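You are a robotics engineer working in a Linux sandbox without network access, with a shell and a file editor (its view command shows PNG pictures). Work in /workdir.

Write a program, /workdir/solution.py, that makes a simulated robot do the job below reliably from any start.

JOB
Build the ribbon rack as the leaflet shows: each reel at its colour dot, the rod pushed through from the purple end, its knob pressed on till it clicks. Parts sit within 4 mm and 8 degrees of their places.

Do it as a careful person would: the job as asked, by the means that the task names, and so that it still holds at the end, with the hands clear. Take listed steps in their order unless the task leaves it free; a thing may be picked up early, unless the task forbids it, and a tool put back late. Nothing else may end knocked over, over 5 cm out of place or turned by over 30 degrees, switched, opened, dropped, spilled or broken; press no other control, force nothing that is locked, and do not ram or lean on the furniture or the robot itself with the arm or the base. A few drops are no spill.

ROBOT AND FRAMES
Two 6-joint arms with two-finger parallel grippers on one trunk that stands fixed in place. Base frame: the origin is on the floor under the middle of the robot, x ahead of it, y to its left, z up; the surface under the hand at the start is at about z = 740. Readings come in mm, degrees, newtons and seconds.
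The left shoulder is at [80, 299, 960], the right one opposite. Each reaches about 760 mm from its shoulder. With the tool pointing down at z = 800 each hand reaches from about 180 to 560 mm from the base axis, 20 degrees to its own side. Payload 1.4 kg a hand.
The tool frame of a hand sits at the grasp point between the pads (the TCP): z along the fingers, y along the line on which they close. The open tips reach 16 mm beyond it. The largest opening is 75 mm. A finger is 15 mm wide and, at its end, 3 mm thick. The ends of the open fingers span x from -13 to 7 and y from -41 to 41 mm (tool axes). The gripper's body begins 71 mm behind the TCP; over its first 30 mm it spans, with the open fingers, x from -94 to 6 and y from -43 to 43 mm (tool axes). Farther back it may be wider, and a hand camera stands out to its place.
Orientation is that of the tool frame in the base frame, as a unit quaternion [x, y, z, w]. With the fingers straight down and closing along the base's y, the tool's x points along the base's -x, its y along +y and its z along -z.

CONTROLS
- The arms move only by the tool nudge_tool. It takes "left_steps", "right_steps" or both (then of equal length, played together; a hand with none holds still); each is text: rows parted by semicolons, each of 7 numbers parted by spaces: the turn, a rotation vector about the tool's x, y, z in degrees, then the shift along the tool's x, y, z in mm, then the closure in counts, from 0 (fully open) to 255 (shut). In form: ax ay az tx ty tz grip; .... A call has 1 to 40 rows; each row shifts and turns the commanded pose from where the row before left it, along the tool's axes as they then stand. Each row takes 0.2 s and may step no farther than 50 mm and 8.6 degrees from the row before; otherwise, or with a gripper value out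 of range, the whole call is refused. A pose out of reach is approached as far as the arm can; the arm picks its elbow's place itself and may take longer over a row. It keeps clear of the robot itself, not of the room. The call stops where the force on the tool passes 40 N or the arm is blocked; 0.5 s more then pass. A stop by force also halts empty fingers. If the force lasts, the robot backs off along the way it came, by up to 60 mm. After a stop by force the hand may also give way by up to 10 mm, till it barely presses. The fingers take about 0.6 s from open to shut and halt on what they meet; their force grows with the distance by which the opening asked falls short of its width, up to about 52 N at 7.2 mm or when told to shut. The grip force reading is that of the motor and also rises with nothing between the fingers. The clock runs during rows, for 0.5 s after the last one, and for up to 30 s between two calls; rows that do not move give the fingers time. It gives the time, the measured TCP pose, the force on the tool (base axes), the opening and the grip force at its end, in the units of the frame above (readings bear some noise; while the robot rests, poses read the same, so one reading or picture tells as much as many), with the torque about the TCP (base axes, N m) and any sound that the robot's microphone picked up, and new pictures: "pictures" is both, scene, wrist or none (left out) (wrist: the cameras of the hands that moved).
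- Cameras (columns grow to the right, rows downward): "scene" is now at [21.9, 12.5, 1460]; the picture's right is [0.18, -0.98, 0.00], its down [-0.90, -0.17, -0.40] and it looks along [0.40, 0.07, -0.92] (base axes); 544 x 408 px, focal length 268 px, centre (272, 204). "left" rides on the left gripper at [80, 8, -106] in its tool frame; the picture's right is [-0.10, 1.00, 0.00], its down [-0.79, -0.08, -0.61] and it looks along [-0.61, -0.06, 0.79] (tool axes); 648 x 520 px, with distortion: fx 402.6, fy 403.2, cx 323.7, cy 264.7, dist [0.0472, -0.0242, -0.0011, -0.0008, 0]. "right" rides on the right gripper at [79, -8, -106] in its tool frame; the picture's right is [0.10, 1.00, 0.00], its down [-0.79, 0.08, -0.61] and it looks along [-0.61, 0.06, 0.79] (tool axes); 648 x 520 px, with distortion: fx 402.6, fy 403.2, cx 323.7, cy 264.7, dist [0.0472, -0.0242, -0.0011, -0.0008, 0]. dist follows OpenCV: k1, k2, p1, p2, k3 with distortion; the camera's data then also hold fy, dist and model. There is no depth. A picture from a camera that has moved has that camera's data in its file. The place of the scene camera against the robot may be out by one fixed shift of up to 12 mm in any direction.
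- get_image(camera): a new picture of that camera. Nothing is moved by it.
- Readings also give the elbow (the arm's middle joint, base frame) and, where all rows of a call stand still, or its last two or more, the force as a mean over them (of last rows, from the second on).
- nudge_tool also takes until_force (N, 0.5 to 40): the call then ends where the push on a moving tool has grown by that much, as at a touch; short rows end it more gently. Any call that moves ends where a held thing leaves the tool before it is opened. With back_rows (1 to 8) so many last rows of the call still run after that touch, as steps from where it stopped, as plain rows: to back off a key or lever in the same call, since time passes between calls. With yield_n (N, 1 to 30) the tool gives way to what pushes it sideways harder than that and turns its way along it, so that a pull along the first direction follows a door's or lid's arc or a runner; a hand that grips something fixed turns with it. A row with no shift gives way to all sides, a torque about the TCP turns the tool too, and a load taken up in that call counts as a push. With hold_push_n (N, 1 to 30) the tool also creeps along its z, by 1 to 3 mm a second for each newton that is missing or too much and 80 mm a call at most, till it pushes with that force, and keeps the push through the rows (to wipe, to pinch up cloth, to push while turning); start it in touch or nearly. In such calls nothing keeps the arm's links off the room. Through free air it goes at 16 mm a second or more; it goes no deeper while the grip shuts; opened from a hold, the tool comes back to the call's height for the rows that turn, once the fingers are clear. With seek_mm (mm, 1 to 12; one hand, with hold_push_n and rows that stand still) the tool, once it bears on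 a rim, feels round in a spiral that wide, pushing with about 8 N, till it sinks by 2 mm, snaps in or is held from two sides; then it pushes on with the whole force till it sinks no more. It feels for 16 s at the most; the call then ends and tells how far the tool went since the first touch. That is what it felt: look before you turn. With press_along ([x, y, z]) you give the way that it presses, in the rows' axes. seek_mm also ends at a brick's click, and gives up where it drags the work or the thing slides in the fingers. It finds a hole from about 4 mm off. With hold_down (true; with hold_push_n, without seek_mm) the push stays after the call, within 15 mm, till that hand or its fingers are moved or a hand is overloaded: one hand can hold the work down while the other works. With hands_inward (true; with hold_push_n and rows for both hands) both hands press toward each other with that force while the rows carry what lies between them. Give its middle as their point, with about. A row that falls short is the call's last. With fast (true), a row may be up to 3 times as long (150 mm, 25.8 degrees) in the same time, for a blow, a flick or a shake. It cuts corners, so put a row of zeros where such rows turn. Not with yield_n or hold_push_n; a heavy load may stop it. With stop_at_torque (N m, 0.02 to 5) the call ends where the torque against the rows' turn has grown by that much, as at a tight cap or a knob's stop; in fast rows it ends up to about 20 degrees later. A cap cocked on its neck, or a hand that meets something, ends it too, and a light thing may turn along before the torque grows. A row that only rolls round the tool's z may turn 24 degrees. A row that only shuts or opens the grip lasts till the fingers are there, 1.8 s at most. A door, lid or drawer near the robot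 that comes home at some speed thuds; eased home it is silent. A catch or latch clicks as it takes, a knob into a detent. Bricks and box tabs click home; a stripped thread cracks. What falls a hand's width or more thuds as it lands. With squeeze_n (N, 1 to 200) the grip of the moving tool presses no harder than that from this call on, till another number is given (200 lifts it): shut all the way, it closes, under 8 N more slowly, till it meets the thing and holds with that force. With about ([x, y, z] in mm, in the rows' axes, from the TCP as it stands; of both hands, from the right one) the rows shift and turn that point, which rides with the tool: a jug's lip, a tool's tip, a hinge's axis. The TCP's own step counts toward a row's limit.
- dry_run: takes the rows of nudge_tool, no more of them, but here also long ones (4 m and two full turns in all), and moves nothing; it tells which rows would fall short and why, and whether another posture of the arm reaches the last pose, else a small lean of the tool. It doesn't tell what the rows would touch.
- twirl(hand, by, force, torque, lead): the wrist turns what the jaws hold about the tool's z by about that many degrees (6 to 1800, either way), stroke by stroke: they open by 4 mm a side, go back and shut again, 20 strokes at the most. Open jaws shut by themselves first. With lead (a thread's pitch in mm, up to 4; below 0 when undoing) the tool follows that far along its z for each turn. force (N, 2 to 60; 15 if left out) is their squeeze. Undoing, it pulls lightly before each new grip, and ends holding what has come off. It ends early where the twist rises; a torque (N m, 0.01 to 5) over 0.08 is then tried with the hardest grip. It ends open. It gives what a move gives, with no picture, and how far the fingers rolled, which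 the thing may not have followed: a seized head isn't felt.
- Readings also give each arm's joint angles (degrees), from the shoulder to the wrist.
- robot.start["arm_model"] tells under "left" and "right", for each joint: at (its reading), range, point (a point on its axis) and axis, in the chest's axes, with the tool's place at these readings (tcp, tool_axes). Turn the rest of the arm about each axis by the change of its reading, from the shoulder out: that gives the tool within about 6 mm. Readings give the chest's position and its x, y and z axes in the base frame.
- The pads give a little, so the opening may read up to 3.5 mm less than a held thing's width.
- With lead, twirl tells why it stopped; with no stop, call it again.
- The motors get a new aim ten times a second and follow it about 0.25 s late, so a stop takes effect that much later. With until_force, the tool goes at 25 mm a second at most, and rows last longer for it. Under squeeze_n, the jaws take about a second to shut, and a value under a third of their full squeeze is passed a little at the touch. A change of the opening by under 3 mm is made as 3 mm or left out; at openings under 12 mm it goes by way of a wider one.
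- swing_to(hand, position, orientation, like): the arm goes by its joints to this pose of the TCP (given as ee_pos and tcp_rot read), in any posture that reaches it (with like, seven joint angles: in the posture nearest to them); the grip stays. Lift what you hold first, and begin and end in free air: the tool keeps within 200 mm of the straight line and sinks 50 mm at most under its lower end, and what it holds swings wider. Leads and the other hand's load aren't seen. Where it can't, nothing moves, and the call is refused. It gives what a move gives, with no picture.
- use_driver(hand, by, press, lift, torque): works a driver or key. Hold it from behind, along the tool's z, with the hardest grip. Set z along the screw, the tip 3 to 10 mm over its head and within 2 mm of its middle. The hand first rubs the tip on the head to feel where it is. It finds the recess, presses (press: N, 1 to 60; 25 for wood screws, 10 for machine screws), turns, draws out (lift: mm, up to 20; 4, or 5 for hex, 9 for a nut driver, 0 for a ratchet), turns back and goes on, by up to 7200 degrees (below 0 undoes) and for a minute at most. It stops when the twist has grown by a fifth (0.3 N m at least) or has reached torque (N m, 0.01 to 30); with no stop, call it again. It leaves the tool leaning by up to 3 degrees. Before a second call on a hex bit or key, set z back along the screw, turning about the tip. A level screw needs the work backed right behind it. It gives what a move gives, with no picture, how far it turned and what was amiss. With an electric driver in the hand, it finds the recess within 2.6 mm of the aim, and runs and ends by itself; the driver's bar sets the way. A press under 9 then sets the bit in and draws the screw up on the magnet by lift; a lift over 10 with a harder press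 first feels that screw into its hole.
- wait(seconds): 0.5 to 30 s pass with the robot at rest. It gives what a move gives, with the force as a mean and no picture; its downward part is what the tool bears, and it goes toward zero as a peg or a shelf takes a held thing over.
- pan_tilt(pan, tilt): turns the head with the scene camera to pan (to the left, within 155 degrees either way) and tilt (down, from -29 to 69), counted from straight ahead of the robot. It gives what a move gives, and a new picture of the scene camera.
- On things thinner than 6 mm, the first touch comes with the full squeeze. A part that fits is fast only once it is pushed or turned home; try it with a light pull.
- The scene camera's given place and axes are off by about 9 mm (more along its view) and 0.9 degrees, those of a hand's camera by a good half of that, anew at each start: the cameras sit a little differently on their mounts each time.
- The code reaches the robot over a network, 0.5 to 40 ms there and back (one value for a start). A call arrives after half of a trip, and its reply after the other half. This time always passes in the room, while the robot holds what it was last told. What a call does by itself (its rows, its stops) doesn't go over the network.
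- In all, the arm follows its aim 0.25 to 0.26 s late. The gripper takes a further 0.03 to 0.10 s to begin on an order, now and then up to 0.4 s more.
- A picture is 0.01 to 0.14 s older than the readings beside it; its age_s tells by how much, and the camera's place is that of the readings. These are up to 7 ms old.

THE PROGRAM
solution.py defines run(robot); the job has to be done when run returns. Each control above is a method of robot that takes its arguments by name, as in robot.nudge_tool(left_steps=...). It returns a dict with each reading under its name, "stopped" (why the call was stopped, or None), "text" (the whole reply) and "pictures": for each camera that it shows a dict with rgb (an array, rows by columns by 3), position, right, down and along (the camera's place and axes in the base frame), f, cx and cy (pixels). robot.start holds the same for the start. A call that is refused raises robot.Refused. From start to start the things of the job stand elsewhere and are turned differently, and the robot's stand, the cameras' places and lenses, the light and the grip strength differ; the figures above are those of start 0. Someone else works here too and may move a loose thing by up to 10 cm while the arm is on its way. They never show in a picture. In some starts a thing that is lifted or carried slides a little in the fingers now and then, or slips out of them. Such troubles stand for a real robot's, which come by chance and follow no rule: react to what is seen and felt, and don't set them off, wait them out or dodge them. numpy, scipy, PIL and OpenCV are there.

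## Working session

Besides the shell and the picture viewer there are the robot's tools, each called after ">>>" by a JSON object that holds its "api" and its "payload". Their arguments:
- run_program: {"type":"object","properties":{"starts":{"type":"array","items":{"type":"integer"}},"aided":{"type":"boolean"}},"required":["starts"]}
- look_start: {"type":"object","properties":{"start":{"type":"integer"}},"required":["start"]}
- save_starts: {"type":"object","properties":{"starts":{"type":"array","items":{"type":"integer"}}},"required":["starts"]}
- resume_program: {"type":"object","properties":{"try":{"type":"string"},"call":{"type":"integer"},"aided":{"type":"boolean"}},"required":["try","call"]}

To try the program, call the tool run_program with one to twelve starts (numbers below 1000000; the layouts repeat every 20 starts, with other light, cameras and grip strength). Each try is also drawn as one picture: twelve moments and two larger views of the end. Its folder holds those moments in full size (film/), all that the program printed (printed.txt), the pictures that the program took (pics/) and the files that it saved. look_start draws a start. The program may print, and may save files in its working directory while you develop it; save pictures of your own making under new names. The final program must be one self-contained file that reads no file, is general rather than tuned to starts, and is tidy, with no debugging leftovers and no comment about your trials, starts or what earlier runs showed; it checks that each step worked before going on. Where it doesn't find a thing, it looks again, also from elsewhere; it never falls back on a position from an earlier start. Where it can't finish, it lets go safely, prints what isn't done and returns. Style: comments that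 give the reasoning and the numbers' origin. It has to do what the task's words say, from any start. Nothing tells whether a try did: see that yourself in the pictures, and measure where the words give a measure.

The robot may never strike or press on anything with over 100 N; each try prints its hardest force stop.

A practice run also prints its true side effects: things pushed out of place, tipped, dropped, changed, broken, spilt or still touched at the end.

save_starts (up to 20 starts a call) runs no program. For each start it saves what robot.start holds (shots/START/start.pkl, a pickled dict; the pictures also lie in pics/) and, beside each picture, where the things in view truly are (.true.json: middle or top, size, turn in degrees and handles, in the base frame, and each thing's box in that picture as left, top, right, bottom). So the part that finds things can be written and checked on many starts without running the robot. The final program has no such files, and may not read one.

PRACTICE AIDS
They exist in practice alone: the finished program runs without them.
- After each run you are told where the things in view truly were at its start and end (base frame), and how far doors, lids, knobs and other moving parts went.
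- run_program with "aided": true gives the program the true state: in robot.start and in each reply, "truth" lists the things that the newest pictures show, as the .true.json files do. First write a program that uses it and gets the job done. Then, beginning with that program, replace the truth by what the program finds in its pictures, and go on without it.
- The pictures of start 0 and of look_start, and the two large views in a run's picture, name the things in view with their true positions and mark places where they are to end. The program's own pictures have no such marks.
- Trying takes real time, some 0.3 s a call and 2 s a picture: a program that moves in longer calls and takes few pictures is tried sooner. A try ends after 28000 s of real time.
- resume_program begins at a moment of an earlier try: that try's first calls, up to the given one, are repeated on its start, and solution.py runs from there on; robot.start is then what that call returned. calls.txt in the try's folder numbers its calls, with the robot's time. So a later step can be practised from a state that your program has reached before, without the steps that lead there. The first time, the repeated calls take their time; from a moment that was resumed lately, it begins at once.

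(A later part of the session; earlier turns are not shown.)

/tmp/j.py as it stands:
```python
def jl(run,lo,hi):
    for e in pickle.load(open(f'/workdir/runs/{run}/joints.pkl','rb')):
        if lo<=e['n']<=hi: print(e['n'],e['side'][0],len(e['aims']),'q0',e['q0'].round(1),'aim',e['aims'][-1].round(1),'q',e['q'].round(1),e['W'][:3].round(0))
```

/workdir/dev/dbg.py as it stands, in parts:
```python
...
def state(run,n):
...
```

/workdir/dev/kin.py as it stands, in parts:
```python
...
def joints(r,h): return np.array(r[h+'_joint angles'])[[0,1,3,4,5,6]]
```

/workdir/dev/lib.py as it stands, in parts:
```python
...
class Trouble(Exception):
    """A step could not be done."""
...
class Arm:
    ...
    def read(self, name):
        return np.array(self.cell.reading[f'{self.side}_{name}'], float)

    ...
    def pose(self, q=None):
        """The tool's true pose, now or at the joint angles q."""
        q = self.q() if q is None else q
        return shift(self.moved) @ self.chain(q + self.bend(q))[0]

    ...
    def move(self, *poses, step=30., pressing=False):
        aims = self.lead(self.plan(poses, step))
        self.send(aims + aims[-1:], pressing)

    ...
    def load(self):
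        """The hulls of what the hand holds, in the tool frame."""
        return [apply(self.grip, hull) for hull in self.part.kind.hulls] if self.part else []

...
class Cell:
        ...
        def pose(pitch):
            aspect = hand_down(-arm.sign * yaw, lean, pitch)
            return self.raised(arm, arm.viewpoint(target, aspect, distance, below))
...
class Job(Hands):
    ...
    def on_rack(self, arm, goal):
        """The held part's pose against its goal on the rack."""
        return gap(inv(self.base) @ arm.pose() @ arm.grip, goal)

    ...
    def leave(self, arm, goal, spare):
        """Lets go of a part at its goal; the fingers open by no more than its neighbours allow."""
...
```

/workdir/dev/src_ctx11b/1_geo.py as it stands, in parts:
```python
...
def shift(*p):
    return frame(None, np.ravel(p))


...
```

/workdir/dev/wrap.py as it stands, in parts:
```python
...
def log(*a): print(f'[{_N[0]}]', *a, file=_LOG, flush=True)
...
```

View /workdir/pics/a.png

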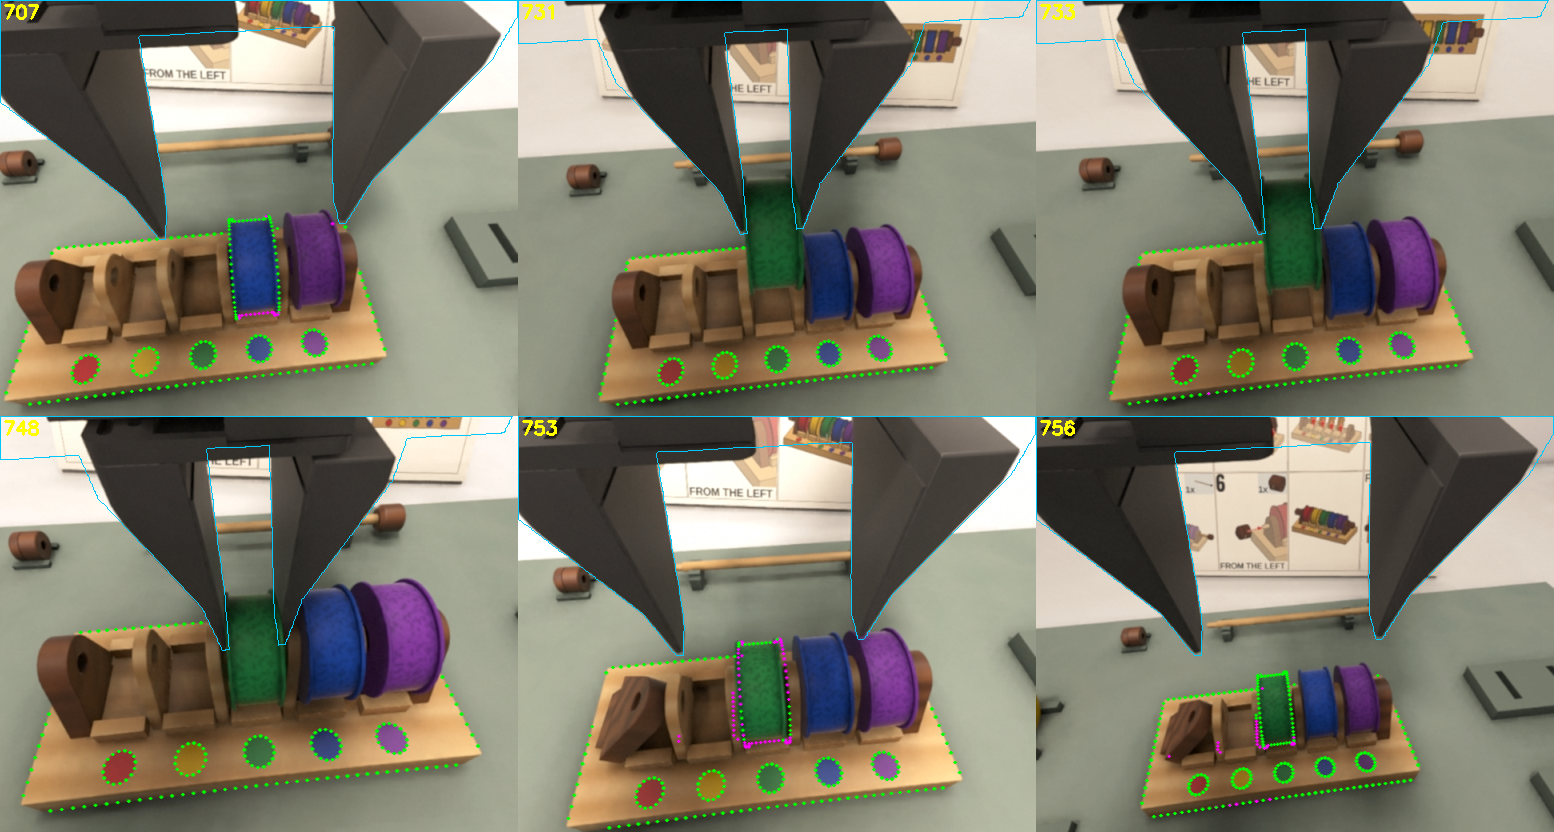

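```bash
cd /workdir; cat /tmp/j.py; dev/py <<'P'
exec(open('/tmp/j.py').read())
jl('036_start357',744,757)
P
cat runs/036_start357/printed.txt | tail -20
```

```text
def jl(run,lo,hi):
    for e in pickle.load(open(f'/workdir/runs/{run}/joints.pkl','rb')):
        if lo<=e['n']<=hi: print(e['n'],e['side'][0],len(e['aims']),'q0',e['q0'].round(1),'aim',e['aims'][-1].round(1),'q',e['q'].round(1),e['W'][:3].round(0))
744 l 2 q0 [32.4 31.7 90.  55.1 88.9 33.6] aim [32.2 31.3 89.9 55.3 88.8 34. ] q [32.4 31.7 90.1 55.1 88.9 33.8] [ 0. -1. -0.]
745 l 2 q0 [32.4 31.7 90.1 55.1 88.9 33.8] aim [32.3 31.3 90.  54.8 88.8 33. ] q [32.5 31.7 90.1 55.  88.9 33.6] [ 0. -0. -0.]
746 l 4 q0 [32.5 31.7 90.1 55.  88.9 33.6] aim [32.4 34.4 90.  55.2 88.8 33.4] q [32.5 33.7 90.5 54.7 88.8 33.6] [ 0. -1.  0.]
747 l 11 q0 [32.5 33.7 90.5 54.7 88.8 33.6] aim [32.3 35.7 96.8 45.1 88.7 33. ] q [32.4 35.  95.8 45.2 88.8 33.4] [ 2. -1.  7.]
749 l 1 q0 [32.4 35.  95.8 45.2 88.8 33.4] aim [32.2 34.6 95.7 45.4 88.7 33.2] q [32.4 34.9 95.8 45.3 88.8 33.4] [ 1. -1.  2.]
750 l 2 q0 [32.4 34.9 95.8 45.3 88.8 33.4] aim [32.2 34.6 95.7 45.4 88.7 33.2] q [32.4 34.9 95.8 45.4 88.9 33.3] [1. 0. 3.]
751 l 5 q0 [32.4 34.9 95.8 45.4 88.9 33.3] aim [32.2 30.9 91.9 52.  88.9 33.1] q [32.4 32.6 93.4 50.8 89.  33.3] [-0. -0. -4.]
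752 l 2 q0 [32.4 32.6 93.4 50.8 89.  33.3] aim [32.2 30.9 91.9 52.  88.9 33.1] q [32.4 31.6 92.8 51.3 89.1 33.3] [ 1. -1.  0.]
755 l 5 q0 [32.4 31.6 92.8 51.3 89.1 33.3] aim [ 40.4  12.3 100.1  55.8  95.8  39.5] q [ 40.1  13.3 100.2  55.1  95.5  39.4] [ 1. -0.  1.]
Stopped: the yellow reel does not go in. Not done: the yellow reel, the red reel, the rod, the knob
```

```bash
cd /workdir; cat dev/src/4_arm.py; cat dev/wrap.py
```

```text
# ---------------------------------------------------------------- arms

class Trouble(Exception):
    """A step could not be done."""


class OutOfReach(Trouble):
    def __init__(self, arm):
        super().__init__(f'the {arm.side} arm does not reach there')


JOINTS = [0, 1, 3, 4, 5, 6]      # the third of the seven readings is no joint
SHOULDER, ELBOW, WRIST = 1, 2, 3
JOINT_SETS = np.array([[n >> j & 1 for j in range(6)] for n in range(1, 64)], bool)

# The joints' traits, from the shoulder to the wrist. They are measured by setting aims against
# joint readings, and joint readings against the poses that the hand cameras see.
# Degrees by which a motor trails its aim before it moves: friction against the soft servo.
LAG = np.array([.28, .95, .5, .4, .45, .42])
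# Half the backlash beyond the encoder, in the two joints that no weight holds to one side.
PLAY = np.array([.16, 0, 0, 0, .16, 0])
# A joint that moves at all sticks and slips, and ends about this many degrees off its aim.
SCATTER = np.array([.13, .25, .22, .2, .18, .15])
# Degrees by which a link sags beyond its encoder, per mm that a degree of its joint lowers the tool.
SAG = np.array([0, .17, .13, 0, 0, 0])
# N m per degree between aim and motor, from the force readings in touch.
STIFFNESS = np.array([1.4, 1.4, 1.4, .175, .175, .175])

# Front edge and top of the deck that the arms stand on; a hand's camera has to stay off it.
DECK_X, DECK_Z = 160, 860
FULL_OPENING = 75


class Arm:
    """An arm that is told true poses. Its joint readings are out by fixed offsets and its frame
    by a fixed shift; Cell.calibrate finds both. It is steered in joint space, where friction
    and backlash can be made up for."""

    def __init__(self, cell, side):
        self.cell, self.robot, self.side = cell, cell.robot, side
        self.sign = 1 if side == 'left' else -1
        start = cell.reading
        model = start['arm_model'][side]
        chest = frame(np.array(start['chest axes'], float).T, start['chest position'])
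        self.zero = np.array(model['at'], float)[JOINTS]
        self.limits = np.array(model['range'], float)[JOINTS]
        self.points = apply(chest, np.array(model['point'])[JOINTS])
        self.axes = unit(np.array(model['axis'])[JOINTS] @ chest[:3, :3].T)
        self.tool = chest @ frame(Rotation.from_matrix(np.array(model['tool_axes']).T).as_matrix(),
                                  model['tcp'])
        self.offsets, self.moved = np.zeros(6), np.zeros(3)
        self.mount = np.eye(4)               # the camera in the tool frame
        self.gains = np.ones(3)              # what takes out its colour cast
        self.aim = self.motors()             # what the motors were last told
        self.slack = np.zeros(6)             # where the links stand within their backlash
        self.band = np.c_[np.zeros(6), LAG]  # middle and half width of each joint's dead band
        self.doubt = np.array([np.diag([.4, lag / 4]) ** 2 for lag in LAG])     # their covariances
        self.closure = 0
        self.part = self.grip = None         # what the hand holds, and its pose in the tool frame
        self.span = 0                        # the opening at which it was taken
        self.failed = []                     # tool poses at which a fallen part was not to be had
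        self.way_out = None                  # where to back off to, while it can't go straight up

    def read(self, name):
        return np.array(self.cell.reading[f'{self.side}_{name}'], float)

    def width(self):
        return float(self.read('gripper_width'))

    def chain(self, q):
        """Tool pose and Jacobian (per degree) at the joint angles q."""
        T, axes, points = np.eye(4), np.zeros((6, 3)), np.zeros((6, 3))
        for i in range(6):
            axes[i], points[i] = T[:3, :3] @ self.axes[i], apply(T, self.points[i])
            R = cv2.Rodrigues(self.axes[i] * np.radians(q[i] - self.zero[i]))[0]
            T = T @ frame(R, self.points[i] - R @ self.points[i])
        T = T @ self.tool
        return T, np.vstack([np.radians(np.cross(axes, T[:3, 3] - points)).T, axes.T])

    def unchain(self, T, q):
        """Joint angles near q for a tool pose, and by how much they miss it."""
        for _ in range(30):
            now, J = self.chain(q)
            miss = gap(T, now)
            if norm(miss) < .005:
                break
            step = np.linalg.solve(J.T @ J + 1e-3 * np.eye(6), J.T @ miss)
            q = q + step * min(1, 20 / abs(step).max())
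        return q, norm(miss)

    def read_pose(self):
        """The tool's pose as the robot reads it."""
        return frame(Rotation.from_quat(self.read('tcp_rot')).as_matrix(), self.read('ee_pos'))

    def motors(self):
        """The motors' angles. They are read to 0.1 degrees; the pose reading refines them."""
        q = self.read('joint angles')[JOINTS]
        T, J = self.chain(q)
        rounding = np.repeat([.1, .06], 3)      # of a place with one decimal and a quaternion with three
        A, miss = J / rounding[:, None], gap(self.read_pose(), T) / rounding
        return q + np.linalg.solve(A.T @ A + np.eye(6) / .05 ** 2, A.T @ miss)

    def q(self):
        return self.motors() + self.slack

    def bend(self, q):
        """By how much the links stand off the angles q."""
        return self.offsets - SAG * self.chain(q)[1][2]

    def pose(self, q=None):
        """The tool's true pose, now or at the joint angles q."""
        q = self.q() if q is None else q
        return shift(self.moved) @ self.chain(q + self.bend(q))[0]

    def solve(self, T, q):
        """Like unchain, for a true pose."""
        for _ in range(2):
            bend = self.bend(q)
            q, miss = self.unchain(shift(-self.moved) @ T, q + bend)
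            q = q - bend
        return q, miss

    def learn(self, sights):
        """Sets offsets and shift from pairs of joint angles and true tool poses. A sight is good to
        about 0.7 mm and 0.15 degrees; offsets are a few degrees, and the shift is that of the first sight."""
        def misses(x):
            self.offsets, self.moved = x[:6], x[6:]
            out = [gap(self.pose(q), T) / [.7, .7, .7, .15, .15, .15] for q, T in sights]
            return np.r_[np.ravel(out), x / [4, 2.5, 2.5, 2.5, 2.5, 2.5, 40, 40, 15]]
        x = least_squares(misses, np.r_[self.offsets, self.moved], loss='soft_l1', f_scale=2).x
        self.offsets, self.moved = x[:6], x[6:]

    def room(self, T):
        """Degrees left to the nearest joint stop at T; below 0 if T is out of reach.
        An elbow within 22 degrees of straight counts as a stop, as the arm can't steer there.
        A wrist that is bent further than it reads halts early in the stretched arm: by up to 2.5 degrees
        for each degree of its offset, and the elbow by 1.5, as their lag behind the aims shows."""
        ahead = T[:3, 3] - self.points[0]
        heading = np.degrees(np.arctan2(ahead[1], ahead[0])) * self.axes[0, 2]
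        q, miss = self.solve(T, np.array([heading, 45, 75, 55, 90, 0]))      # elbow up, hand down
        q[5] = (q[5] + 180) % 360 - 180
        camera = (self.chain(q)[0] @ self.mount)[:3, 3]
        on_deck = camera[0] < DECK_X + 35 and camera[2] < DECK_Z + 30
        on_shoulder = norm((camera - self.points[0])[:2]) < 95 and 930 < camera[2] < 1040
        if miss > .1 or on_deck or on_shoulder:
            return -90
        bent = max(0, self.offsets[WRIST])
        return min((q - self.limits[:, 0]).min(), (self.limits[:, 1] - q).min(), q[ELBOW] - 22 - 1.5 * bent,
                   self.limits[WRIST, 1] - q[WRIST] - 2.5 * bent)

    def rows(self, aims):
        """The rows of nudge_tool that lead through these joint aims."""
        out, last = [], self.chain(self.aim)[0]
        for aim in aims:
            T = self.chain(aim)[0]
            step = six(inv(last) @ T)
            out.append(' '.join(f'{v:.4f}' for v in (*step[3:], *step[:3])) + f' {self.closure}')
            last = T
        return '; '.join(out)

    def backlash(self):
        """The wrist's play closes when the hand leans aside, as its weight then takes it up."""
        return PLAY * [1, 1, 1, 1, abs(self.read('joint angles')[5] - 90) < 12, 1]

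    def played(self, before, aims, whole, pressing):
        """Brings aim, backlash and dead bands up to date after a call; whole tells if all rows ran."""
        now, link, (middle, half) = self.motors(), before + self.slack, self.band.T
        path = [before]
        for aim in aims * whole:
            path.append(np.clip(path[-1], aim - middle - half, aim - middle + half))
        play = self.backlash()
        for motors in path + np.outer(np.linspace(0, 1, len(path) + 1)[1:], now - path[-1]):
            link = np.clip(link, motors - play, motors + play)
        self.slack = link - now
        # Rows are relative, so after a stop it isn't known where the aim has got to.
        self.aim = aims[-1] if whole else now + middle
        # A band's middle drifts with the posture; a Kalman filter follows it.
        self.doubt[:, 0, 0] += (.03 ** 2 + .002 * abs(now - before).max()) if whole else 1
        if whole and not pressing:
            # A joint that was dragged to the end shows one edge of its band, to about 0.2 degrees.
            # One that is 3 degrees off has been held up by more than friction.
            for j, trail in enumerate(self.aim - middle - path[-1]):
                seen = self.aim[j] - middle[j] - now[j]
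                way = np.sign(trail if abs(trail) > .99 * half[j] else seen * (abs(seen) > 1.5 * half[j]))
                if way and abs(seen - way * half[j]) < 3:
                    H = np.array([1, way])
                    gain = self.doubt[j] @ H / (H @ self.doubt[j] @ H + .2 ** 2)
                    self.band[j] += gain * (seen - way * half[j])
                    self.doubt[j] -= np.outer(gain, H @ self.doubt[j])

    def in_steps(self, aims):
        """These aims, with more between them where a row would pass its 50 mm or 8.6 degrees.
        No joint gets more than that either, or it would overshoot."""
        out = []
        for last, aim in zip([self.aim] + aims, aims):
            step = gap(self.chain(aim)[0], self.chain(last)[0])
            n = int(max(norm(step[:3]) / 45, norm(step[3:]) / 8, abs(aim - last).max() / 8.6)) + 1
            out += [last + (aim - last) * (i + 1) / n for i in range(n)]
        return out

    def send(self, aims, pressing=False):
        self.cell.play({self: self.in_steps(aims)}, pressing)

    def lead(self, targets):
        """Aims for the joint angles given. A joint that is to move is aimed ahead by its lag and
        backlash; one that is to stay is aimed at the middle of its band, where friction holds it."""
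        (middle, half), link, motors = self.band.T, self.q(), self.motors()
        aim, aims = motors + middle, []
        for target in targets:
            way = np.sign(target - link) * (abs(target - link) > .06)
            aim = np.where(way != 0, target + middle + way * (half + self.backlash()), aim)
            link = np.where(way != 0, target, link)
            aims.append(aim)
        return aims

    def jacobian(self, point):
        """How a point of the tool frame moves and turns per degree of each joint."""
        T, J = self.chain(self.q() + self.bend(self.q()))
        return np.vstack([J[:3] + np.radians(np.cross(J[3:].T, T[:3, :3] @ point)).T, J[3:]])

    def steer(self, T, point, way, within=(.5, 2., .9), rows=1, pressing=False):
        """One small step of the tool's point towards where T has it, by the set of joints that
        is likely to end nearest. within is what may be left: across way, along it, and in degrees.
        True if the point is there already."""
        across, along, degrees = within
        W = np.diag(1 / np.r_[1, 1, 1, np.ones(3) * degrees])
        W[:3, :3] = (np.eye(3) - np.outer(way, way)) / across + np.outer(way, way) / along
        A, miss = W @ self.jacobian(point), W @ gap(T @ shift(point), self.pose() @ shift(point))
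        if max(norm(miss[:3]), norm(miss[3:])) < 1.2:
            return True
        steps = [np.linalg.solve((A * on).T @ (A * on) + .05 * np.eye(6), (A * on).T @ miss)
                 for on in JOINT_SETS]
        step = min(steps, key=lambda d: norm(A @ d - miss) ** 2 + np.sum((A * SCATTER * (d != 0)) ** 2))
        self.turn_joints(step, max(rows, int(abs(step).max() / 2) + 1), pressing)
        return False

    def turn_joints(self, step, rows, pressing=False):
        q = self.q()
        aims = self.lead([q + step * (i + 1) / rows for i in range(rows)])
        self.send(aims + aims[-1:], pressing)

    def settle(self, T, point=(0, 0, 0), way=Z, within=(.5, 2., .9), tries=5):
        for _ in range(tries):
            if self.steer(T, np.array(point), way, within):
                break

    def relax(self):
        """Stops pressing, without moving."""
        rest = self.lead([self.q()])[0]
        rows = int(abs(rest - self.aim).max() / 1.5) + 1
        self.send([self.aim + (rest - self.aim) * (i + 1) / rows for i in range(rows)], True)

    def plan(self, poses, step):
        """Joint angles along straight lines through the poses, at most step mm apart."""
        q = self.q()
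        last, targets = self.pose(q), []
        for T in poses:
            way = gap(T, last)
            n = int(np.ceil(max(norm(way[:3]) / step, norm(way[3:]) / min(5.5, step / 2), 1)))
            for i in range(n):
                q, miss = self.solve(between(last, T, (i + 1) / n), q)
                if miss > .1 or (q < self.limits[:, 0]).any() or (q > self.limits[:, 1]).any():
                    raise OutOfReach(self)
                targets.append(q)
            last = T
        return targets

    def move(self, *poses, step=30., pressing=False):
        aims = self.lead(self.plan(poses, step))
        self.send(aims + aims[-1:], pressing)

    def set_opening(self, opening):
        self.closure = int(round(255 * max(0, 1 - opening / FULL_OPENING)))
        self.send([self.aim] * 2, True)

    def holds(self):
        """Whether the shut fingers are still about as far apart as when they took the part."""
        return self.part is not None and self.closure == 255 and abs(self.width() - self.span) < 2 + self.span / 10

    def hulls(self):
        return [apply(self.pose(), hull) for hull in hand_hulls(self.width())]

    def pieces_at(self, opening):
        """The hand's convex pieces: the two fingers' ends first, then their roots, body, camera and wrist."""
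        hulls = hand_hulls(opening)
        body, wrist = box((6, -94), (-55, 55), (-71, -101)), box((0, -90), (-45, 45), (-100, -220))
        return hulls[0:4:2] + hulls[1:4:2] + [body, apply(self.mount, box((-22, 22), (-22, 22), (-25, 3))), wrist]

    def points_at(self, opening):
        """Points of the fingers' ends, and of all that lies behind them."""
        pieces = self.pieces_at(opening)
        return filled(pieces[:2]), filled(pieces[2:])

    def load(self):
        """The hulls of what the hand holds, in the tool frame."""
        return [apply(self.grip, hull) for hull in self.part.kind.hulls] if self.part else []

    def lowest(self, T):
        """The lowest point of fingers, load and camera, whose housing reaches 30 mm from its lens."""
        camera = (T @ self.mount)[2, 3] - 30
        return min(camera, apply(T, np.vstack(hand_hulls(self.width()) + self.load()))[:, 2].min())

    def look(self):
        """A picture of this hand's camera, with its true pose and both hands masked."""
        for _ in range(4):      # a picture is older than its readings, so the arm has to be at rest
            before = self.read_pose()
            view = View(self.cell.note(self.robot.get_image(camera=self.side))['pictures'][self.side], self.gains)
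            if norm(gap(self.read_pose(), before)) < .3:
                break
            log('  moving', gap(self.read_pose(), before))
            self.cell.note(self.robot.wait(seconds=.5))
        view.pose = self.pose() @ self.mount
        view.free = 1 - view.paint(self.hulls())
        return view.without(self.cell.other(self).hulls())

    def find_mount(self, picture):
        """The camera's true place on the hand, from the outline of the open fingers. The given place
        is off by some 5 mm and 0.5 degrees, and the search covers nearly three times that."""
        view, shape = View(picture), finger_shape(self.width())
        guess = best_shift([(view, shape)], self.read_pose(), (13, .8), (13, .8), (15, 1.5))
        fit = Fit([(view, shape)], guess, (5, 5, 5, .3, .3, .3), (5, 3, 2))
        self.mount = inv(fit.pose) @ view.pose
        return fit.share

    def balance(self, view, base):
        """Sets the gains so that the mat around the base shows in its own colour, within 15 %."""
        uv = view.project(base, [[x, y, -BASE_HEIGHT] for x, y in grid((110, 5), (150, 5)) if abs(x) > 70])
        mat = np.median(view.sample(uv[None, view.shows(uv)])[0], 0)
        self.gains *= np.exp([-.03 - redness(mat), 0, yellowness(mat) - .15]).clip(.85, 1.15)

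    def viewpoint(self, target, aspect, distance, below=23.):
        """The tool pose of the given aspect whose camera has the target at that distance,
        below degrees from the fingers' direction. Under 30 degrees it is clear of the fingers."""
        ray = np.array([-np.sin(np.radians(below)), 0, np.cos(np.radians(below))])
        return shift(target - apply(aspect, self.mount[:3, 3] + distance * ray)) @ aspect



# ======================================================== dev logging (not part of the program)
import pickle as _pk, time as _tm, traceback as _tb
np.set_printoptions(suppress=True, linewidth=220, precision=2)
_LOG = open('log.txt', 'w'); _VIEWS = []; _N = [0]
def log(*a): print(f'[{_N[0]}]', *a, file=_LOG, flush=True)
class _Robot:
    def __init__(s, r): s._r = r; s.start = r.start; s.Refused = r.Refused; s.truth = r.start.get('truth')
    def __getattr__(s, k):
        f = getattr(s._r, k)
        def g(**kw):
            _snap(); _N[0] += 1
            r = f(**kw)
            if r.get('truth') and k == 'get_image': s.truth = r['truth']; _watch(s.truth)
            extra = [l for l in r.get('text', '').split('\n') if l and not l.startswith(('time', 'left_', 'right_', 'chest', 'head pan', 'left joints allow', 'right joints allow', 'taken', 'stops so far'))]
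            if k == 'dry_run' and 'short' not in r.get('text', ''): return r
            if k != 'get_image' and (extra or r.get('stopped')): log('  >>', k, r.get('stopped'), '|'.join(extra)[:400])
            return r
        return g
def _pack(keep=0):
    for i, v in enumerate(_VIEWS[:len(_VIEWS) - keep]):
        if not isinstance(v, dict): _VIEWS[i] = dict(n=v.n, pic=v.pic, rgb=cv2.imencode('.png', v.rgb.astype(np.uint8))[1], pose=v.pose, free=cv2.imencode('.png', v.free)[1], marks=v.marks)
_V0 = View.__init__
def _vinit(s, pic, *g):
    _V0(s, pic, *g); s.n = _N[0]; s.pic = {k: v for k, v in pic.items() if k != 'rgb'}; s.marks = []; _VIEWS.append(s); _pack(3)
View.__init__ = _vinit
_F0 = Fit.__init__
def _finit(s, sights, T, *a, **k):
    _F0(s, sights, T, *a, **k)
    for v, shape in sights:
        P, e, n, w = find_edges(v, s.pose, shape, 2)
        if len(P):
            uv = v.project(s.pose, P); v.marks.append((uv.astype(np.float32), (abs(np.sum((uv - e) * n, 1)) < 1) & (w > .15), s.pose, v.pose.copy()))
Fit.__init__ = _finit
_JL = []
_P0 = Cell.play
def _play(s, aims, pressing=False, **o):
    pre = {a: (a.motors(), a.aim.copy()) for a in aims}; r = False
    try: _P0(s, aims, pressing, **o); r = True
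    finally:
      for a in aims: _JL.append(dict(n=_N[0], side=a.side, q0=pre[a][0], a0=pre[a][1], aims=np.array(aims[a]), q=a.motors(), ok=r, o=o, pressing=pressing, W=np.r_[a.read('wrist_force'), a.read('ft_torque')], J=a.chain(a.q())[1], T=a.pose(), t=s.reading['time']))
Cell.play = _play
_run = run
def run(robot):
    try: _run(_Robot(robot))
    except Exception: log(_tb.format_exc()); print(_tb.format_exc()[-600:])
    finally:
        _pack(); _pk.dump(_VIEWS, open('views.pkl', 'wb'))
        _pk.dump(_JL, open('joints.pkl', 'wb')); _snap(); _pk.dump(_STATES, open('states.pkl', 'wb'))
# ---- checkpoints: the job's state as it stands after each call (taken just before the next one)
import io as _io, base64 as _b64
_KINDS = {k.name: k for k in [END_PLATE, DIVIDER, ROD, KNOB, *REELS.values()]}
_STATES = {}; _JOB = []
_C0 = Cell.__init__
def _cinit(s, robot): _C0(s, robot); _JOB[:] = [s]
Cell.__init__ = _cinit
def _snap():
    if not _JOB: return
    j = _JOB[0]
    def part(p): return None if p is None else (p.kind.name, {k: v for k, v in p.__dict__.items() if k != 'kind'})
    arms = [dict({k: v for k, v in a.__dict__.items() if k not in ('cell', 'robot', 'part')}, part=part(a.part)) for a in j.arms]
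    rest = {k: v for k, v in j.__dict__.items() if k not in ('robot', 'reading', 'arms', 'left', 'right', 'built', 'loose') and not callable(v)}
    try: _STATES[_N[0]] = _pk.dumps(dict(arms=arms, rest=rest, built=[part(p) for p in j.built], loose=[part(p) for p in j.loose], reading={k: v for k, v in j.reading.items() if k not in ('pictures', 'truth')}))
    except Exception as e: pass
def restore(robot, blob, n):
    st = _pk.loads(_b64.b64decode(blob)); _N[0] = n
    def part(p):
        if p is None: return None
        q = Part.__new__(Part); q.__dict__.update(p[1]); q.kind = _KINDS[p[0]]; return q
    robot.start = dict(st['reading'], **{k: v for k, v in robot.start.items() if k not in ('arm_model',)})
    j = Job(robot); j.__dict__.update(st['rest']); j.built = [part(p) for p in st['built']]; j.loose = [part(p) for p in st['loose']]
    for a, d in zip(j.arms, st['arms']): a.__dict__.update(d); a.part = part(d['part'])
    return j
# ---- truth watcher (aided runs)
_G0 = Cell.get_ready
def _ready(s):
    _watch(s.robot.start.get('truth', [])); _G0(s); log('ready', six(s.base))
    if 'rack base' in _SEEN: tb = _SEEN['rack base'][0]; _W[:] = [shift(tb[0], tb[1], 765.5) @ inv(s.base)]; log('true base', tb)
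Cell.get_ready = _ready
_SEEN = {}; _W = [np.eye(4)]
def _watch(truth):
    j = _JOB[0] if _JOB else None
    for t in truth:
        if 'centre' not in t: continue
        c = np.array(t['centre'], float); old = _SEEN.setdefault(t['name'], [])
        held = None
        if j is not None:
            for a in j.arms:
                if a.part is not None:
                    mid = apply(_W[0] @ a.pose() @ a.grip, [0, 0, 0 if a.part.kind.round else 13])
                    if a.part.kind.name.split()[-1] in t['name'] and norm(mid - c) < 25: held = mid
        if held is not None: log('    T held', t['name'], c - held, t.get('yaw'), t.get('tilt')); continue
        if not any(norm(c - o) < 2.5 for o in old):
            if _N[0] > 45: log('    T new', t['name'], c, t.get('yaw'), t.get('tilt'))
            old.append(c)
```

```bash
cd /workdir; dev/py <<'P'
import glob,re,pickle
rows=[]
for d in sorted(glob.glob('/workdir/runs/03[3-6]_*')):
    L=open(d+'/log.txt').read().split('\n')
    J={}
    for e in pickle.load(open(d+'/joints.pkl','rb')): J[e['n']]=e
    last=None
    for l in L:
        m=re.match(r'\[(\d+)\]\s+home \[(.*?)\] \[(.*?)\]',l)
        if m: last=(int(m[1]),np.array(m[2].split(),float),np.array(m[3].split(),float))
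        m=re.match(r'\[(\d+)\]\s+left (\w+ \w+|divider) ',l)
        if m and last:
            n=last[0]
            f=[J[k]['W'][2] for k in range(n+1,n+5) if k in J]
            rows.append((d[-12:],n,m[2],last[1][2],last[2][2],np.round(f,1)))
            last=None
R=[r for r in rows if 'reel' in r[2]]
z=np.array([r[3] for r in R]); print(len(z),np.percentile(z,[0,2,5,25,50,75,95,100]))
for r in sorted(R,key=lambda r:r[3])[:14]: print(r)
print()
for r in sorted(rows,key=lambda r:r[5][2] if len(r[5])>2 else 0)[:14]: print(r)
for n in range(747,754):
    st=state('036_start357',n); print(n,st['reading']['left_gripper_width'],st['reading']['left_grasp_force'],st['reading']['left_wrist_force'],st['reading']['left_ee_pos'])
P
```

```text
183 [-5.28 -1.74 -0.24  1.19  1.83  2.52  3.44  6.33]
('034_start319', 533, 'green reel', np.float64(-5.28), np.float64(1.4), array([-0.7,  0.6, -0.9, -0.9]))
('035_start344', 545, 'yellow reel', np.float64(-4.71), np.float64(2.2), array([-0.1,  0.3,  0.2, -0.4]))
('034_start319', 455, 'purple reel', np.float64(-2.96), np.float64(3.8), array([ 0.7, -0.4, -0.2, -0.8]))
('036_start357', 748, 'green reel', np.float64(-2.0), np.float64(7.0), array([ 2.4,  3.1, -3.7,  0.3]))
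('036_start356', 699, 'yellow reel', np.float64(-1.59), np.float64(5.3), array([ 1.4,  0.1, -0.6, -0.2]))
('036_start360', 769, 'red reel', np.float64(-1.21), np.float64(0.5), array([-0.7, -0.1, -1.2, -0.7]))
('034_start319', 492, 'blue reel', np.float64(-1.13), np.float64(6.9), array([ 0.4,  0.3, -0.5, -0.7]))
('035_start346', 605, 'green reel', np.float64(-0.66), np.float64(5.3), array([ 1.3,  0. , -0.5, -0.8]))
('035_start347', 500, 'blue reel', np.float64(-0.3), np.float64(2.2), array([ 0.6,  0.5, -1.3, -0.8]))
('034_start322', 673, 'blue reel', np.float64(-0.25), np.float64(5.3), array([ 2.3,  0.4,  0.2, -0.6]))
('035_start342', 670, 'blue reel', np.float64(-0.19), np.float64(2.4), array([ 0.6, -0.6, -1.5,  0.1]))
('035_start342', 839, 'red reel', np.float64(-0.12), np.float64(2.8), array([ 1.6, -0.5,  0.3,  0.2]))
('033_start331', 576, 'blue reel', np.float64(-0.1), np.float64(1.9), array([-0.6,  0. , -0.8,  0.3]))
('036_start360', 485, 'purple reel', np.float64(-0.07), np.float64(6.7), array([ 0.5,  1.7, -0.1, -1.4]))

('036_start357', 748, 'green reel', np.float64(-2.0), np.float64(7.0), array([ 2.4,  3.1, -3.7,  0.3]))
('036_start352', 270, 'divider', np.float64(1.68), np.float64(6.7), array([-0.7,  0.3, -2.2,  0.1]))
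('035_start346', 385, 'divider', np.float64(1.6), np.float64(4.4), array([ 1.2,  0.2, -1.9, -0.6]))
('036_start360', 212, 'end plate', np.float64(0.98), np.float64(6.7), array([ 1. , -0.3, -1.9,  0.4]))
('036_start357', 404, 'divider', np.float64(1.45), np.float64(2.7), array([ 0.4, -0.3, -1.8,  0.4]))
('034_start312', 102, 'end plate', np.float64(1.2), np.float64(5.6), array([ 0.1,  0.8, -1.7, -0.6]))
('034_start316', 651, 'blue reel', np.float64(2.06), np.float64(3.8), array([-0.4, -0.5, -1.7, -0.3]))
('036_start360', 98, 'end plate', np.float64(0.8), np.float64(8.0), array([ 1. ,  0.6, -1.7, -0.1]))
('034_start312', 469, 'divider', np.float64(1.43), np.float64(1.4), array([-0.8, -0.2, -1.6, -0.9]))
('034_start322', 338, 'divider', np.float64(1.35), np.float64(6.0), array([ 2.5,  0.4, -1.6, -1.4]))
('036_start354', 261, 'divider', np.float64(1.09), np.float64(2.4), array([ 0.3,  0.8, -1.6,  0. ]))
('036_start355', 303, 'divider', np.float64(1.11), np.float64(5.4), array([ 0.6, -0.7, -1.6, -1.1]))
('036_start361', 101, 'end plate', np.float64(0.55), np.float64(5.5), array([ 0.4, -0.4, -1.6, -0.3]))
('034_start338', 320, 'divider', np.float64(1.34), np.float64(2.6), array([-0.4,  0. , -1.5,  0. ]))Traceback (most recent call last):
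  File "/tmp/_p.py", line 25, in <module>
    st=state('036_start357',n); print(n,st['reading']['left_gripper_width'],st['reading']['left_grasp_force'],st['reading']['left_wrist_force'],st['reading']['left_ee_pos'])
                                        ~~^^^^^^^^^^^
TypeError: 'Job' object is not subscriptable
```

```bash
cd /workdir; python - <<'P'
import sys
sys.path.insert(0,'dev'); from ed import sub
sub(7,"""            raise Trouble(f'the {colour} reel does not go in')
        self.leave(arm, goal, 3)
""","""            raise Trouble(f'the {colour} reel does not go in')
        # If it has slid up in the fingers, their tips are down between the plates. Opened there, they
        # would wedge and lift the rack; so they go 2 mm over the plates first, and the reel sinks back.
        height = self.on_rack(arm, goal)[2]
        if height < .5:
            arm.move(shift(0, 0, 2 - height) @ arm.pose(), step=4)
        self.leave(arm, goal, 3)
""")
P
cat dev/res.sh; cat dev/src/1_geo.py dev/src/2_vision.py
```

```text
#!/bin/bash
# res.sh RUN CALL 'python statements using job' : dev build that resumes from a checkpoint
cd /workdir; python - "$@" > /tmp/res.py <<'P'
import sys,pickle,base64
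run,n,code=sys.argv[1],int(sys.argv[2]),sys.argv[3]
S=pickle.load(open(f'runs/{run}/states.pkl','rb'))
print(f"def run(robot):\n    job=restore(robot,{base64.b64encode(S[n])!r},{n}); L,R=job.arms\n"+''.join('    '+l+'\n' for l in code.split('\n')))
P
dev/mk.sh /tmp/res.py
"""Builds the ribbon rack in the leaflet's order: end plates, dividers, reels, rod, knob.

The arms' readings are out by millimetres and degrees, while a plate has 0.4 mm to spare on either
side of its slot. So the work is done by the hand cameras, with the rack's base as the reference:

- The outlines of known shapes are fitted to the pictures. That gives each camera's place on its
  hand (from the fingers), each arm's joint offsets (from the base) and the pose of every part.
- Before each fine move the base is looked at again from where the hand then is, so that what is
  left of the arm's error drops out.
- The arms are steered in joint space, where friction and backlash can be made up for.
- Every step is checked by eye, by the fingers' opening or by ear. After a trouble the hands get
  clear, look anew and try again. A part that has fallen is taken as it lies, and then handed over
  or set down so that it can be had in the usual grasp.
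"""
import collections
import contextlib
import copy
import functools
import re

import cv2
import numpy as np
from scipy.optimize import least_squares
from scipy.spatial import ConvexHull
from scipy.spatial.transform import Rotation

X, Y, Z = np.eye(3)


# ---------------------------------------------------------------- geometry
# Poses are 4 x 4 matrices; lengths are in mm and angles in degrees.

def frame(R=None, p=(0, 0, 0)):
    T = np.eye(4)
    if R is not None:
        T[:3, :3] = R
    T[:3, 3] = p
    return T


def shift(*p):
    return frame(None, np.ravel(p))


def turn(v):
    """About the vector v, by its length."""
    return frame(Rotation.from_rotvec(np.radians(v)).as_matrix())


def twist(x):
    """The pose for three shifts and three turns; six() is the way back."""
    return shift(x[:3]) @ turn(x[3:])


def inv(T):
    return frame(T[:3, :3].T, -T[:3, :3].T @ T[:3, 3])


def apply(T, P):
    return np.asarray(P, float) @ T[:3, :3].T + T[:3, 3]


def angles(T):
    return np.degrees(Rotation.from_matrix(T[:3, :3]).as_rotvec())


def six(T):
    return np.r_[T[:3, 3], angles(T)]


def gap(A, B):
    """Shift and turn, in the outer frame's axes, that take pose B to pose A."""
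    return np.r_[A[:3, 3] - B[:3, 3], angles(A @ inv(B))]


def norm(v):
    return np.linalg.norm(v, axis=-1)


def unit(v):
    v = np.asarray(v, float)
    return v / np.maximum(norm(v), 1e-9)[..., None]


def ramp(x, zero, one):
    return np.clip((x - zero) / (one - zero), 0, 1)


def between(A, B, s):
    """The pose at the share s of the way from A to B."""
    return frame((A @ turn(s * angles(inv(A) @ B)))[:3, :3], (1 - s) * A[:3, 3] + s * B[:3, 3])


def hand_down(yaw=0., lean=0., pitch=0.):
    """Fingers down with the camera towards the robot; then leant away from the camera,
    turned about the vertical, and pitched so that the fingers point forward."""
    return turn(-pitch * Y) @ turn(yaw * Z) @ turn(-lean * Y) @ turn(180 * Y)


# ---------------------------------------------------------------- pictures

class View:
    """One picture, its lens (OpenCV's model) and the camera's pose."""

    def __init__(self, picture, gains=(1, 1, 1)):
        rgb = np.asarray(picture['rgb'], np.float32)      # what has clipped stays at 255
        self.rgb = np.dstack([np.interp(rgb[..., i], (0, 200, 255), (0, 200 * gain, 255))
                              for i, gain in enumerate(gains)]).astype(np.float32)
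        self.f = np.array([picture['f'], picture.get('fy', picture['f'])], float)
        self.c = np.array([picture['cx'], picture['cy']], float)
        self.dist = np.array(picture.get('dist', np.zeros(5)), float)
        axes = np.array([picture['right'], picture['down'], picture['along']], float).T
        self.pose = frame(Rotation.from_matrix(axes).as_matrix(), picture['position'])
        self.free = np.ones(self.rgb.shape[:2], np.uint8)   # 0 where the hand hides the view

    def project(self, T, P):
        """Pixels of the points P of a thing that has the pose T."""
        P = apply(inv(self.pose) @ T, P)
        xy = np.clip(P[..., :2] / np.maximum(P[..., 2:], 1), -1.6, 1.6)     # farther out, the lens model folds back
        x, y = xy[..., 0], xy[..., 1]
        k1, k2, p1, p2, k3 = self.dist
        r = x * x + y * y
        g = 1 + r * (k1 + r * (k2 + r * k3))
        return self.c + self.f * np.stack([x * g + 2 * p1 * x * y + p2 * (r + 2 * x * x),
                                           y * g + 2 * p2 * x * y + p1 * (r + 2 * y * y)], -1)

    def rays(self, uv):
        lens = np.array([[self.f[0], 0, self.c[0]], [0, self.f[1], self.c[1]], [0, 0, 1]])
        xy = cv2.undistortPoints(np.asarray(uv, float).reshape(-1, 1, 2), lens, self.dist)[:, 0]
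        return unit(np.c_[xy, np.ones(len(xy))]) @ self.pose[:3, :3].T

    def at_height(self, uv, z):
        """Where the rays of these pixels come down to z."""
        d = self.rays(uv)
        return self.pose[:3, 3] + d * (z - self.pose[2, 3]) / np.minimum(d[:, 2:], -.02)

    def eye(self, T):
        """The camera's place in the frame T."""
        return apply(inv(T), self.pose[:3, 3])

    def sample(self, uv):
        uv = np.asarray(uv, np.float32)
        return cv2.remap(self.rgb, uv[..., 0], uv[..., 1], cv2.INTER_LINEAR,
                         borderMode=cv2.BORDER_REPLICATE)

    def paint(self, hulls, T=np.eye(4)):
        """The pixels that convex bodies, given by their corners, cover."""
        mask = np.zeros_like(self.free)
        for hull in hulls:
            if apply(inv(self.pose) @ T, hull)[:, 2].min() > 1:
                corners = np.round(16 * self.project(T, hull)).astype(np.int32)     # 4 bits for parts of a pixel
                cv2.fillConvexPoly(mask, cv2.convexHull(corners), 1, cv2.LINE_8, 4)
        return mask

    def without(self, hulls, T=np.eye(4)):
        """This view less what these bodies hide."""
        view = copy.copy(self)
        view.free = self.free & ~cv2.dilate(self.paint(hulls, T), np.ones((5, 5), np.uint8))
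        return view

    def shows(self, uv):
        h, w = self.free.shape
        u, v = np.round(uv[..., 0]).astype(int), np.round(uv[..., 1]).astype(int)
        inside = (u > 3) & (u < w - 4) & (v > 3) & (v < h - 4)
        return inside & (self.free[v.clip(0, h - 1), u.clip(0, w - 1)] > 0)


# Ratios of the colour channels hardly change with shade; the 8 keeps dark noise down.
# As (redness, yellowness) the things show as: mat (0, .15), pale wood (.25, .45), dark wood (.45, .3),
# red (1.6, -.1), yellow (.3, 2), green (-.95, .65), blue (-.45, -.75), purple (.7, -.9).

def redness(c):
    return np.log((c[..., 0] + 8) / (c[..., 1] + 8))


def yellowness(c):
    return np.log((c[..., 1] + 8) / (c[..., 2] + 8))


def light(c):
    return np.log(c.mean(-1) + 8)


def warmth(c):
    return redness(c) + .5 * yellowness(c)


def chroma(c):
    return np.hypot(redness(c), yellowness(c))


def woodiness(c):
    r, y = redness(c), yellowness(c)
    glare = ramp(c[..., 0], 235, 248)     # in bright light pale wood clips to yellow or white
    return np.maximum(ramp(r, .03, .12) * ramp(r, .9, .75) * ramp(y, .05, .15), glare) * ramp(y, .95, .8)


def hue_step(a, b):
    return np.hypot(redness(a) - redness(b), yellowness(a) - yellowness(b))


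# How well the colours inside (i) and outside (o) suit an edge of each kind, from 0 to 1. A ramp
# begins above what grain or a shadow's edge gives, and ends at the contrast of a clear edge.
WOOD, PALE, DARK, BRIGHT, SLOT, DOT, REEL, FINGER, HOLE = range(9)
SUITS = {
    WOOD: lambda i, o: np.maximum(ramp(warmth(i) - warmth(o), .04, .2),
                                  ramp(hue_step(i, o), .4, .6) * woodiness(i)),
    PALE: lambda i, o: np.maximum(SUITS[WOOD](i, o), ramp(light(i) - light(o), .05, .25)
                                  * woodiness(i) * (1 - .5 * woodiness(o))),
    DARK: lambda i, o: np.maximum(SUITS[WOOD](i, o), ramp(light(o) - light(i), .2, .5) * woodiness(i)),
    BRIGHT: lambda i, o: ramp(light(i) - light(o), .03, .25) * woodiness(i),
    SLOT: lambda i, o: ramp(light(o) - light(i), .03, .25) * ramp(warmth(i), .2, .35),
    DOT: lambda i, o: ramp(hue_step(i, o), .1, .25) * ramp(light(i) - light(o), -1.2, -.9),
    REEL: lambda i, o: np.maximum(ramp(chroma(i), .25, .45) * ramp(hue_step(i, o), .15, .35),
                                  ramp(chroma(i), .08, .2) * ramp(light(o) - light(i), .3, .7) * .6),
    FINGER: lambda i, o: (ramp(chroma(i), .35, .2) * ramp(light(i), 5.1, 4.8)
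                          * ramp(abs(light(o) - light(i)) + 2 * hue_step(i, o), .05, .4)),
    HOLE: lambda i, o: ramp(abs(light(o) - light(i)) + hue_step(i, o), .03, .2),
}


def suits(kind, inner, outer):
    out = np.zeros(inner.shape[:-1])
    for k in np.unique(kind):
        out[kind == k] = SUITS[k](inner[kind == k], outer[kind == k])
    return out


def outline_in(view, T, shape):
    """The shape's edge points, their pixels, their outward normals there, and their kinds."""
    P, along, outward, kind = shape(view.eye(T))
    uv = view.project(T, P)
    n = unit((view.project(T, P + .2 * along) - uv)[:, ::-1] * [1, -1])
    n *= np.where(np.sum(n * (view.project(T, P + .2 * outward) - uv), 1) < 0, -1, 1)[:, None]
    return P, uv, n, kind


def find_edges(view, T, shape, reach):
    """Looks across the expected outline, reach pixels either way, for the best edge. Gives the
    points that show, their edges' pixels, the normals and the scores. It samples each half pixel
    on a strip 5 pixels wide, and reads the colours 2 and 3 pixels off the edge, beyond its blur."""
    P, uv, n, kind = outline_in(view, T, shape)
    s = np.arange(-reach - 3, reach + 3.01, .5)
    across = uv[:, None] + s[:, None] * n[:, None]
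    along = (n[:, ::-1] * [1, -1])[:, None]
    strip = np.mean([view.sample(across + k * along) for k in range(-2, 3)], 0)
    slope = norm(strip[:, 2:] - strip[:, :-2])[:, 4:-4]
    before, here, after = slope[:, :-2], slope[:, 1:-1], slope[:, 2:]
    m, s = here.shape[1], s[6:-6]
    inner = (strip[:, :m] + strip[:, 2:m + 2]) / 2
    outer = (strip[:, 10:m + 10] + strip[:, 12:m + 12]) / 2
    score = ((here >= before) & (here > after)) * suits(kind, inner, outer)
    score *= np.sqrt(ramp(here / (inner + outer + 1).mean(-1), .015, .15))
    score *= 1 - .5 * (s / reach) ** 2
    best = np.arange(len(uv)), score.argmax(1)
    a, b, c = before[best], here[best], after[best]
    offset = s[best[1]] + np.clip(.25 * (a - c) / np.minimum(a - 2 * b + c, -1e-6), -.5, .5)    # a parabola's peak
    seen = view.shows(uv)
    return P[seen], (uv + offset[:, None] * n)[seen], n[seen], score[best][seen]


SMALL_STEPS = [twist(x) for x in .01 * np.eye(6)]


class Fit:
    """Fits a thing's pose to its edges; sights are pairs of a view and a shape.

    spread is how far the pose may lie from prior (3 x mm, 3 x degrees, in the thing's axes);
    it settles what the views leave open. The edges are sought within each of reaches in turn,
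    and stray ones weigh less and less. Afterwards count is the number of outline points that
    lie within a pixel of an edge, and share their part of all those that are shown."""

    def __init__(self, sights, T, spread, reaches=(8, 5, 3, 2), prior=None):
        prior, spread = T if prior is None else prior, np.array(spread, float)
        for reach in reaches:
            edges = [find_edges(view, T, shape, reach) for view, shape in sights]
            score = np.concatenate([e[3] for e in edges])

            def misses(T):
                return np.concatenate([np.sum((view.project(T, P) - uv) * n, 1)
                                       for (view, _), (P, uv, n, _) in zip(sights, edges)])

            for i in range(3):
                miss = misses(T)
                J = np.array([misses(T @ step) - miss for step in SMALL_STEPS]).T / .01
                w = score / (1 + (miss / max(.6, reach / (1.5 + i))) ** 2) ** 2 / (1 + reach / 4) ** 2
                H = J.T @ (J * w[:, None]) + np.diag(spread ** -2)
                pull = J.T @ (w * miss) + six(inv(prior) @ T) / spread ** 2
                T = T @ twist(-np.linalg.solve(H, pull))
        self.pose = T
        self.count = int(np.sum((abs(misses(T)) < 1) & (score > .15)))
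        self.shown = len(score)
        self.share = self.count / max(1, self.shown)


def grid(*spans):
    """All combinations of values from -a to a in steps of b, for each (a, b)."""
    axes = [np.arange(-a, a + .01, b) for a, b in spans]
    return np.stack(np.meshgrid(*axes), -1).reshape(-1, len(spans))


def best_of(sights, T, poses):
    """Of poses near T, the one whose outline suits the pictures best."""
    total = 0
    for view, shape in sights:
        P, _, n, kind = outline_in(view, T, shape)
        uv = view.project(np.eye(4), np.einsum('kij,pj->pki', poses[:, :3, :3], P) + poses[:, :3, 3])
        score = suits(kind, view.sample(uv - 2.5 * n[:, None]), view.sample(uv + 2.5 * n[:, None]))
        total = total + (score * view.shows(uv)).sum(0)
    return poses[np.argmax(total)]


def best_shift(sights, T, *spans):
    """The best pose on a grid of shifts along the first camera's axes."""
    steps = grid(*spans) @ sights[0][0].pose[:3, :3].T
    poses = np.tile(T, (len(steps), 1, 1))
    poses[:, :3, 3] += steps
    return best_of(sights, T, poses)
```

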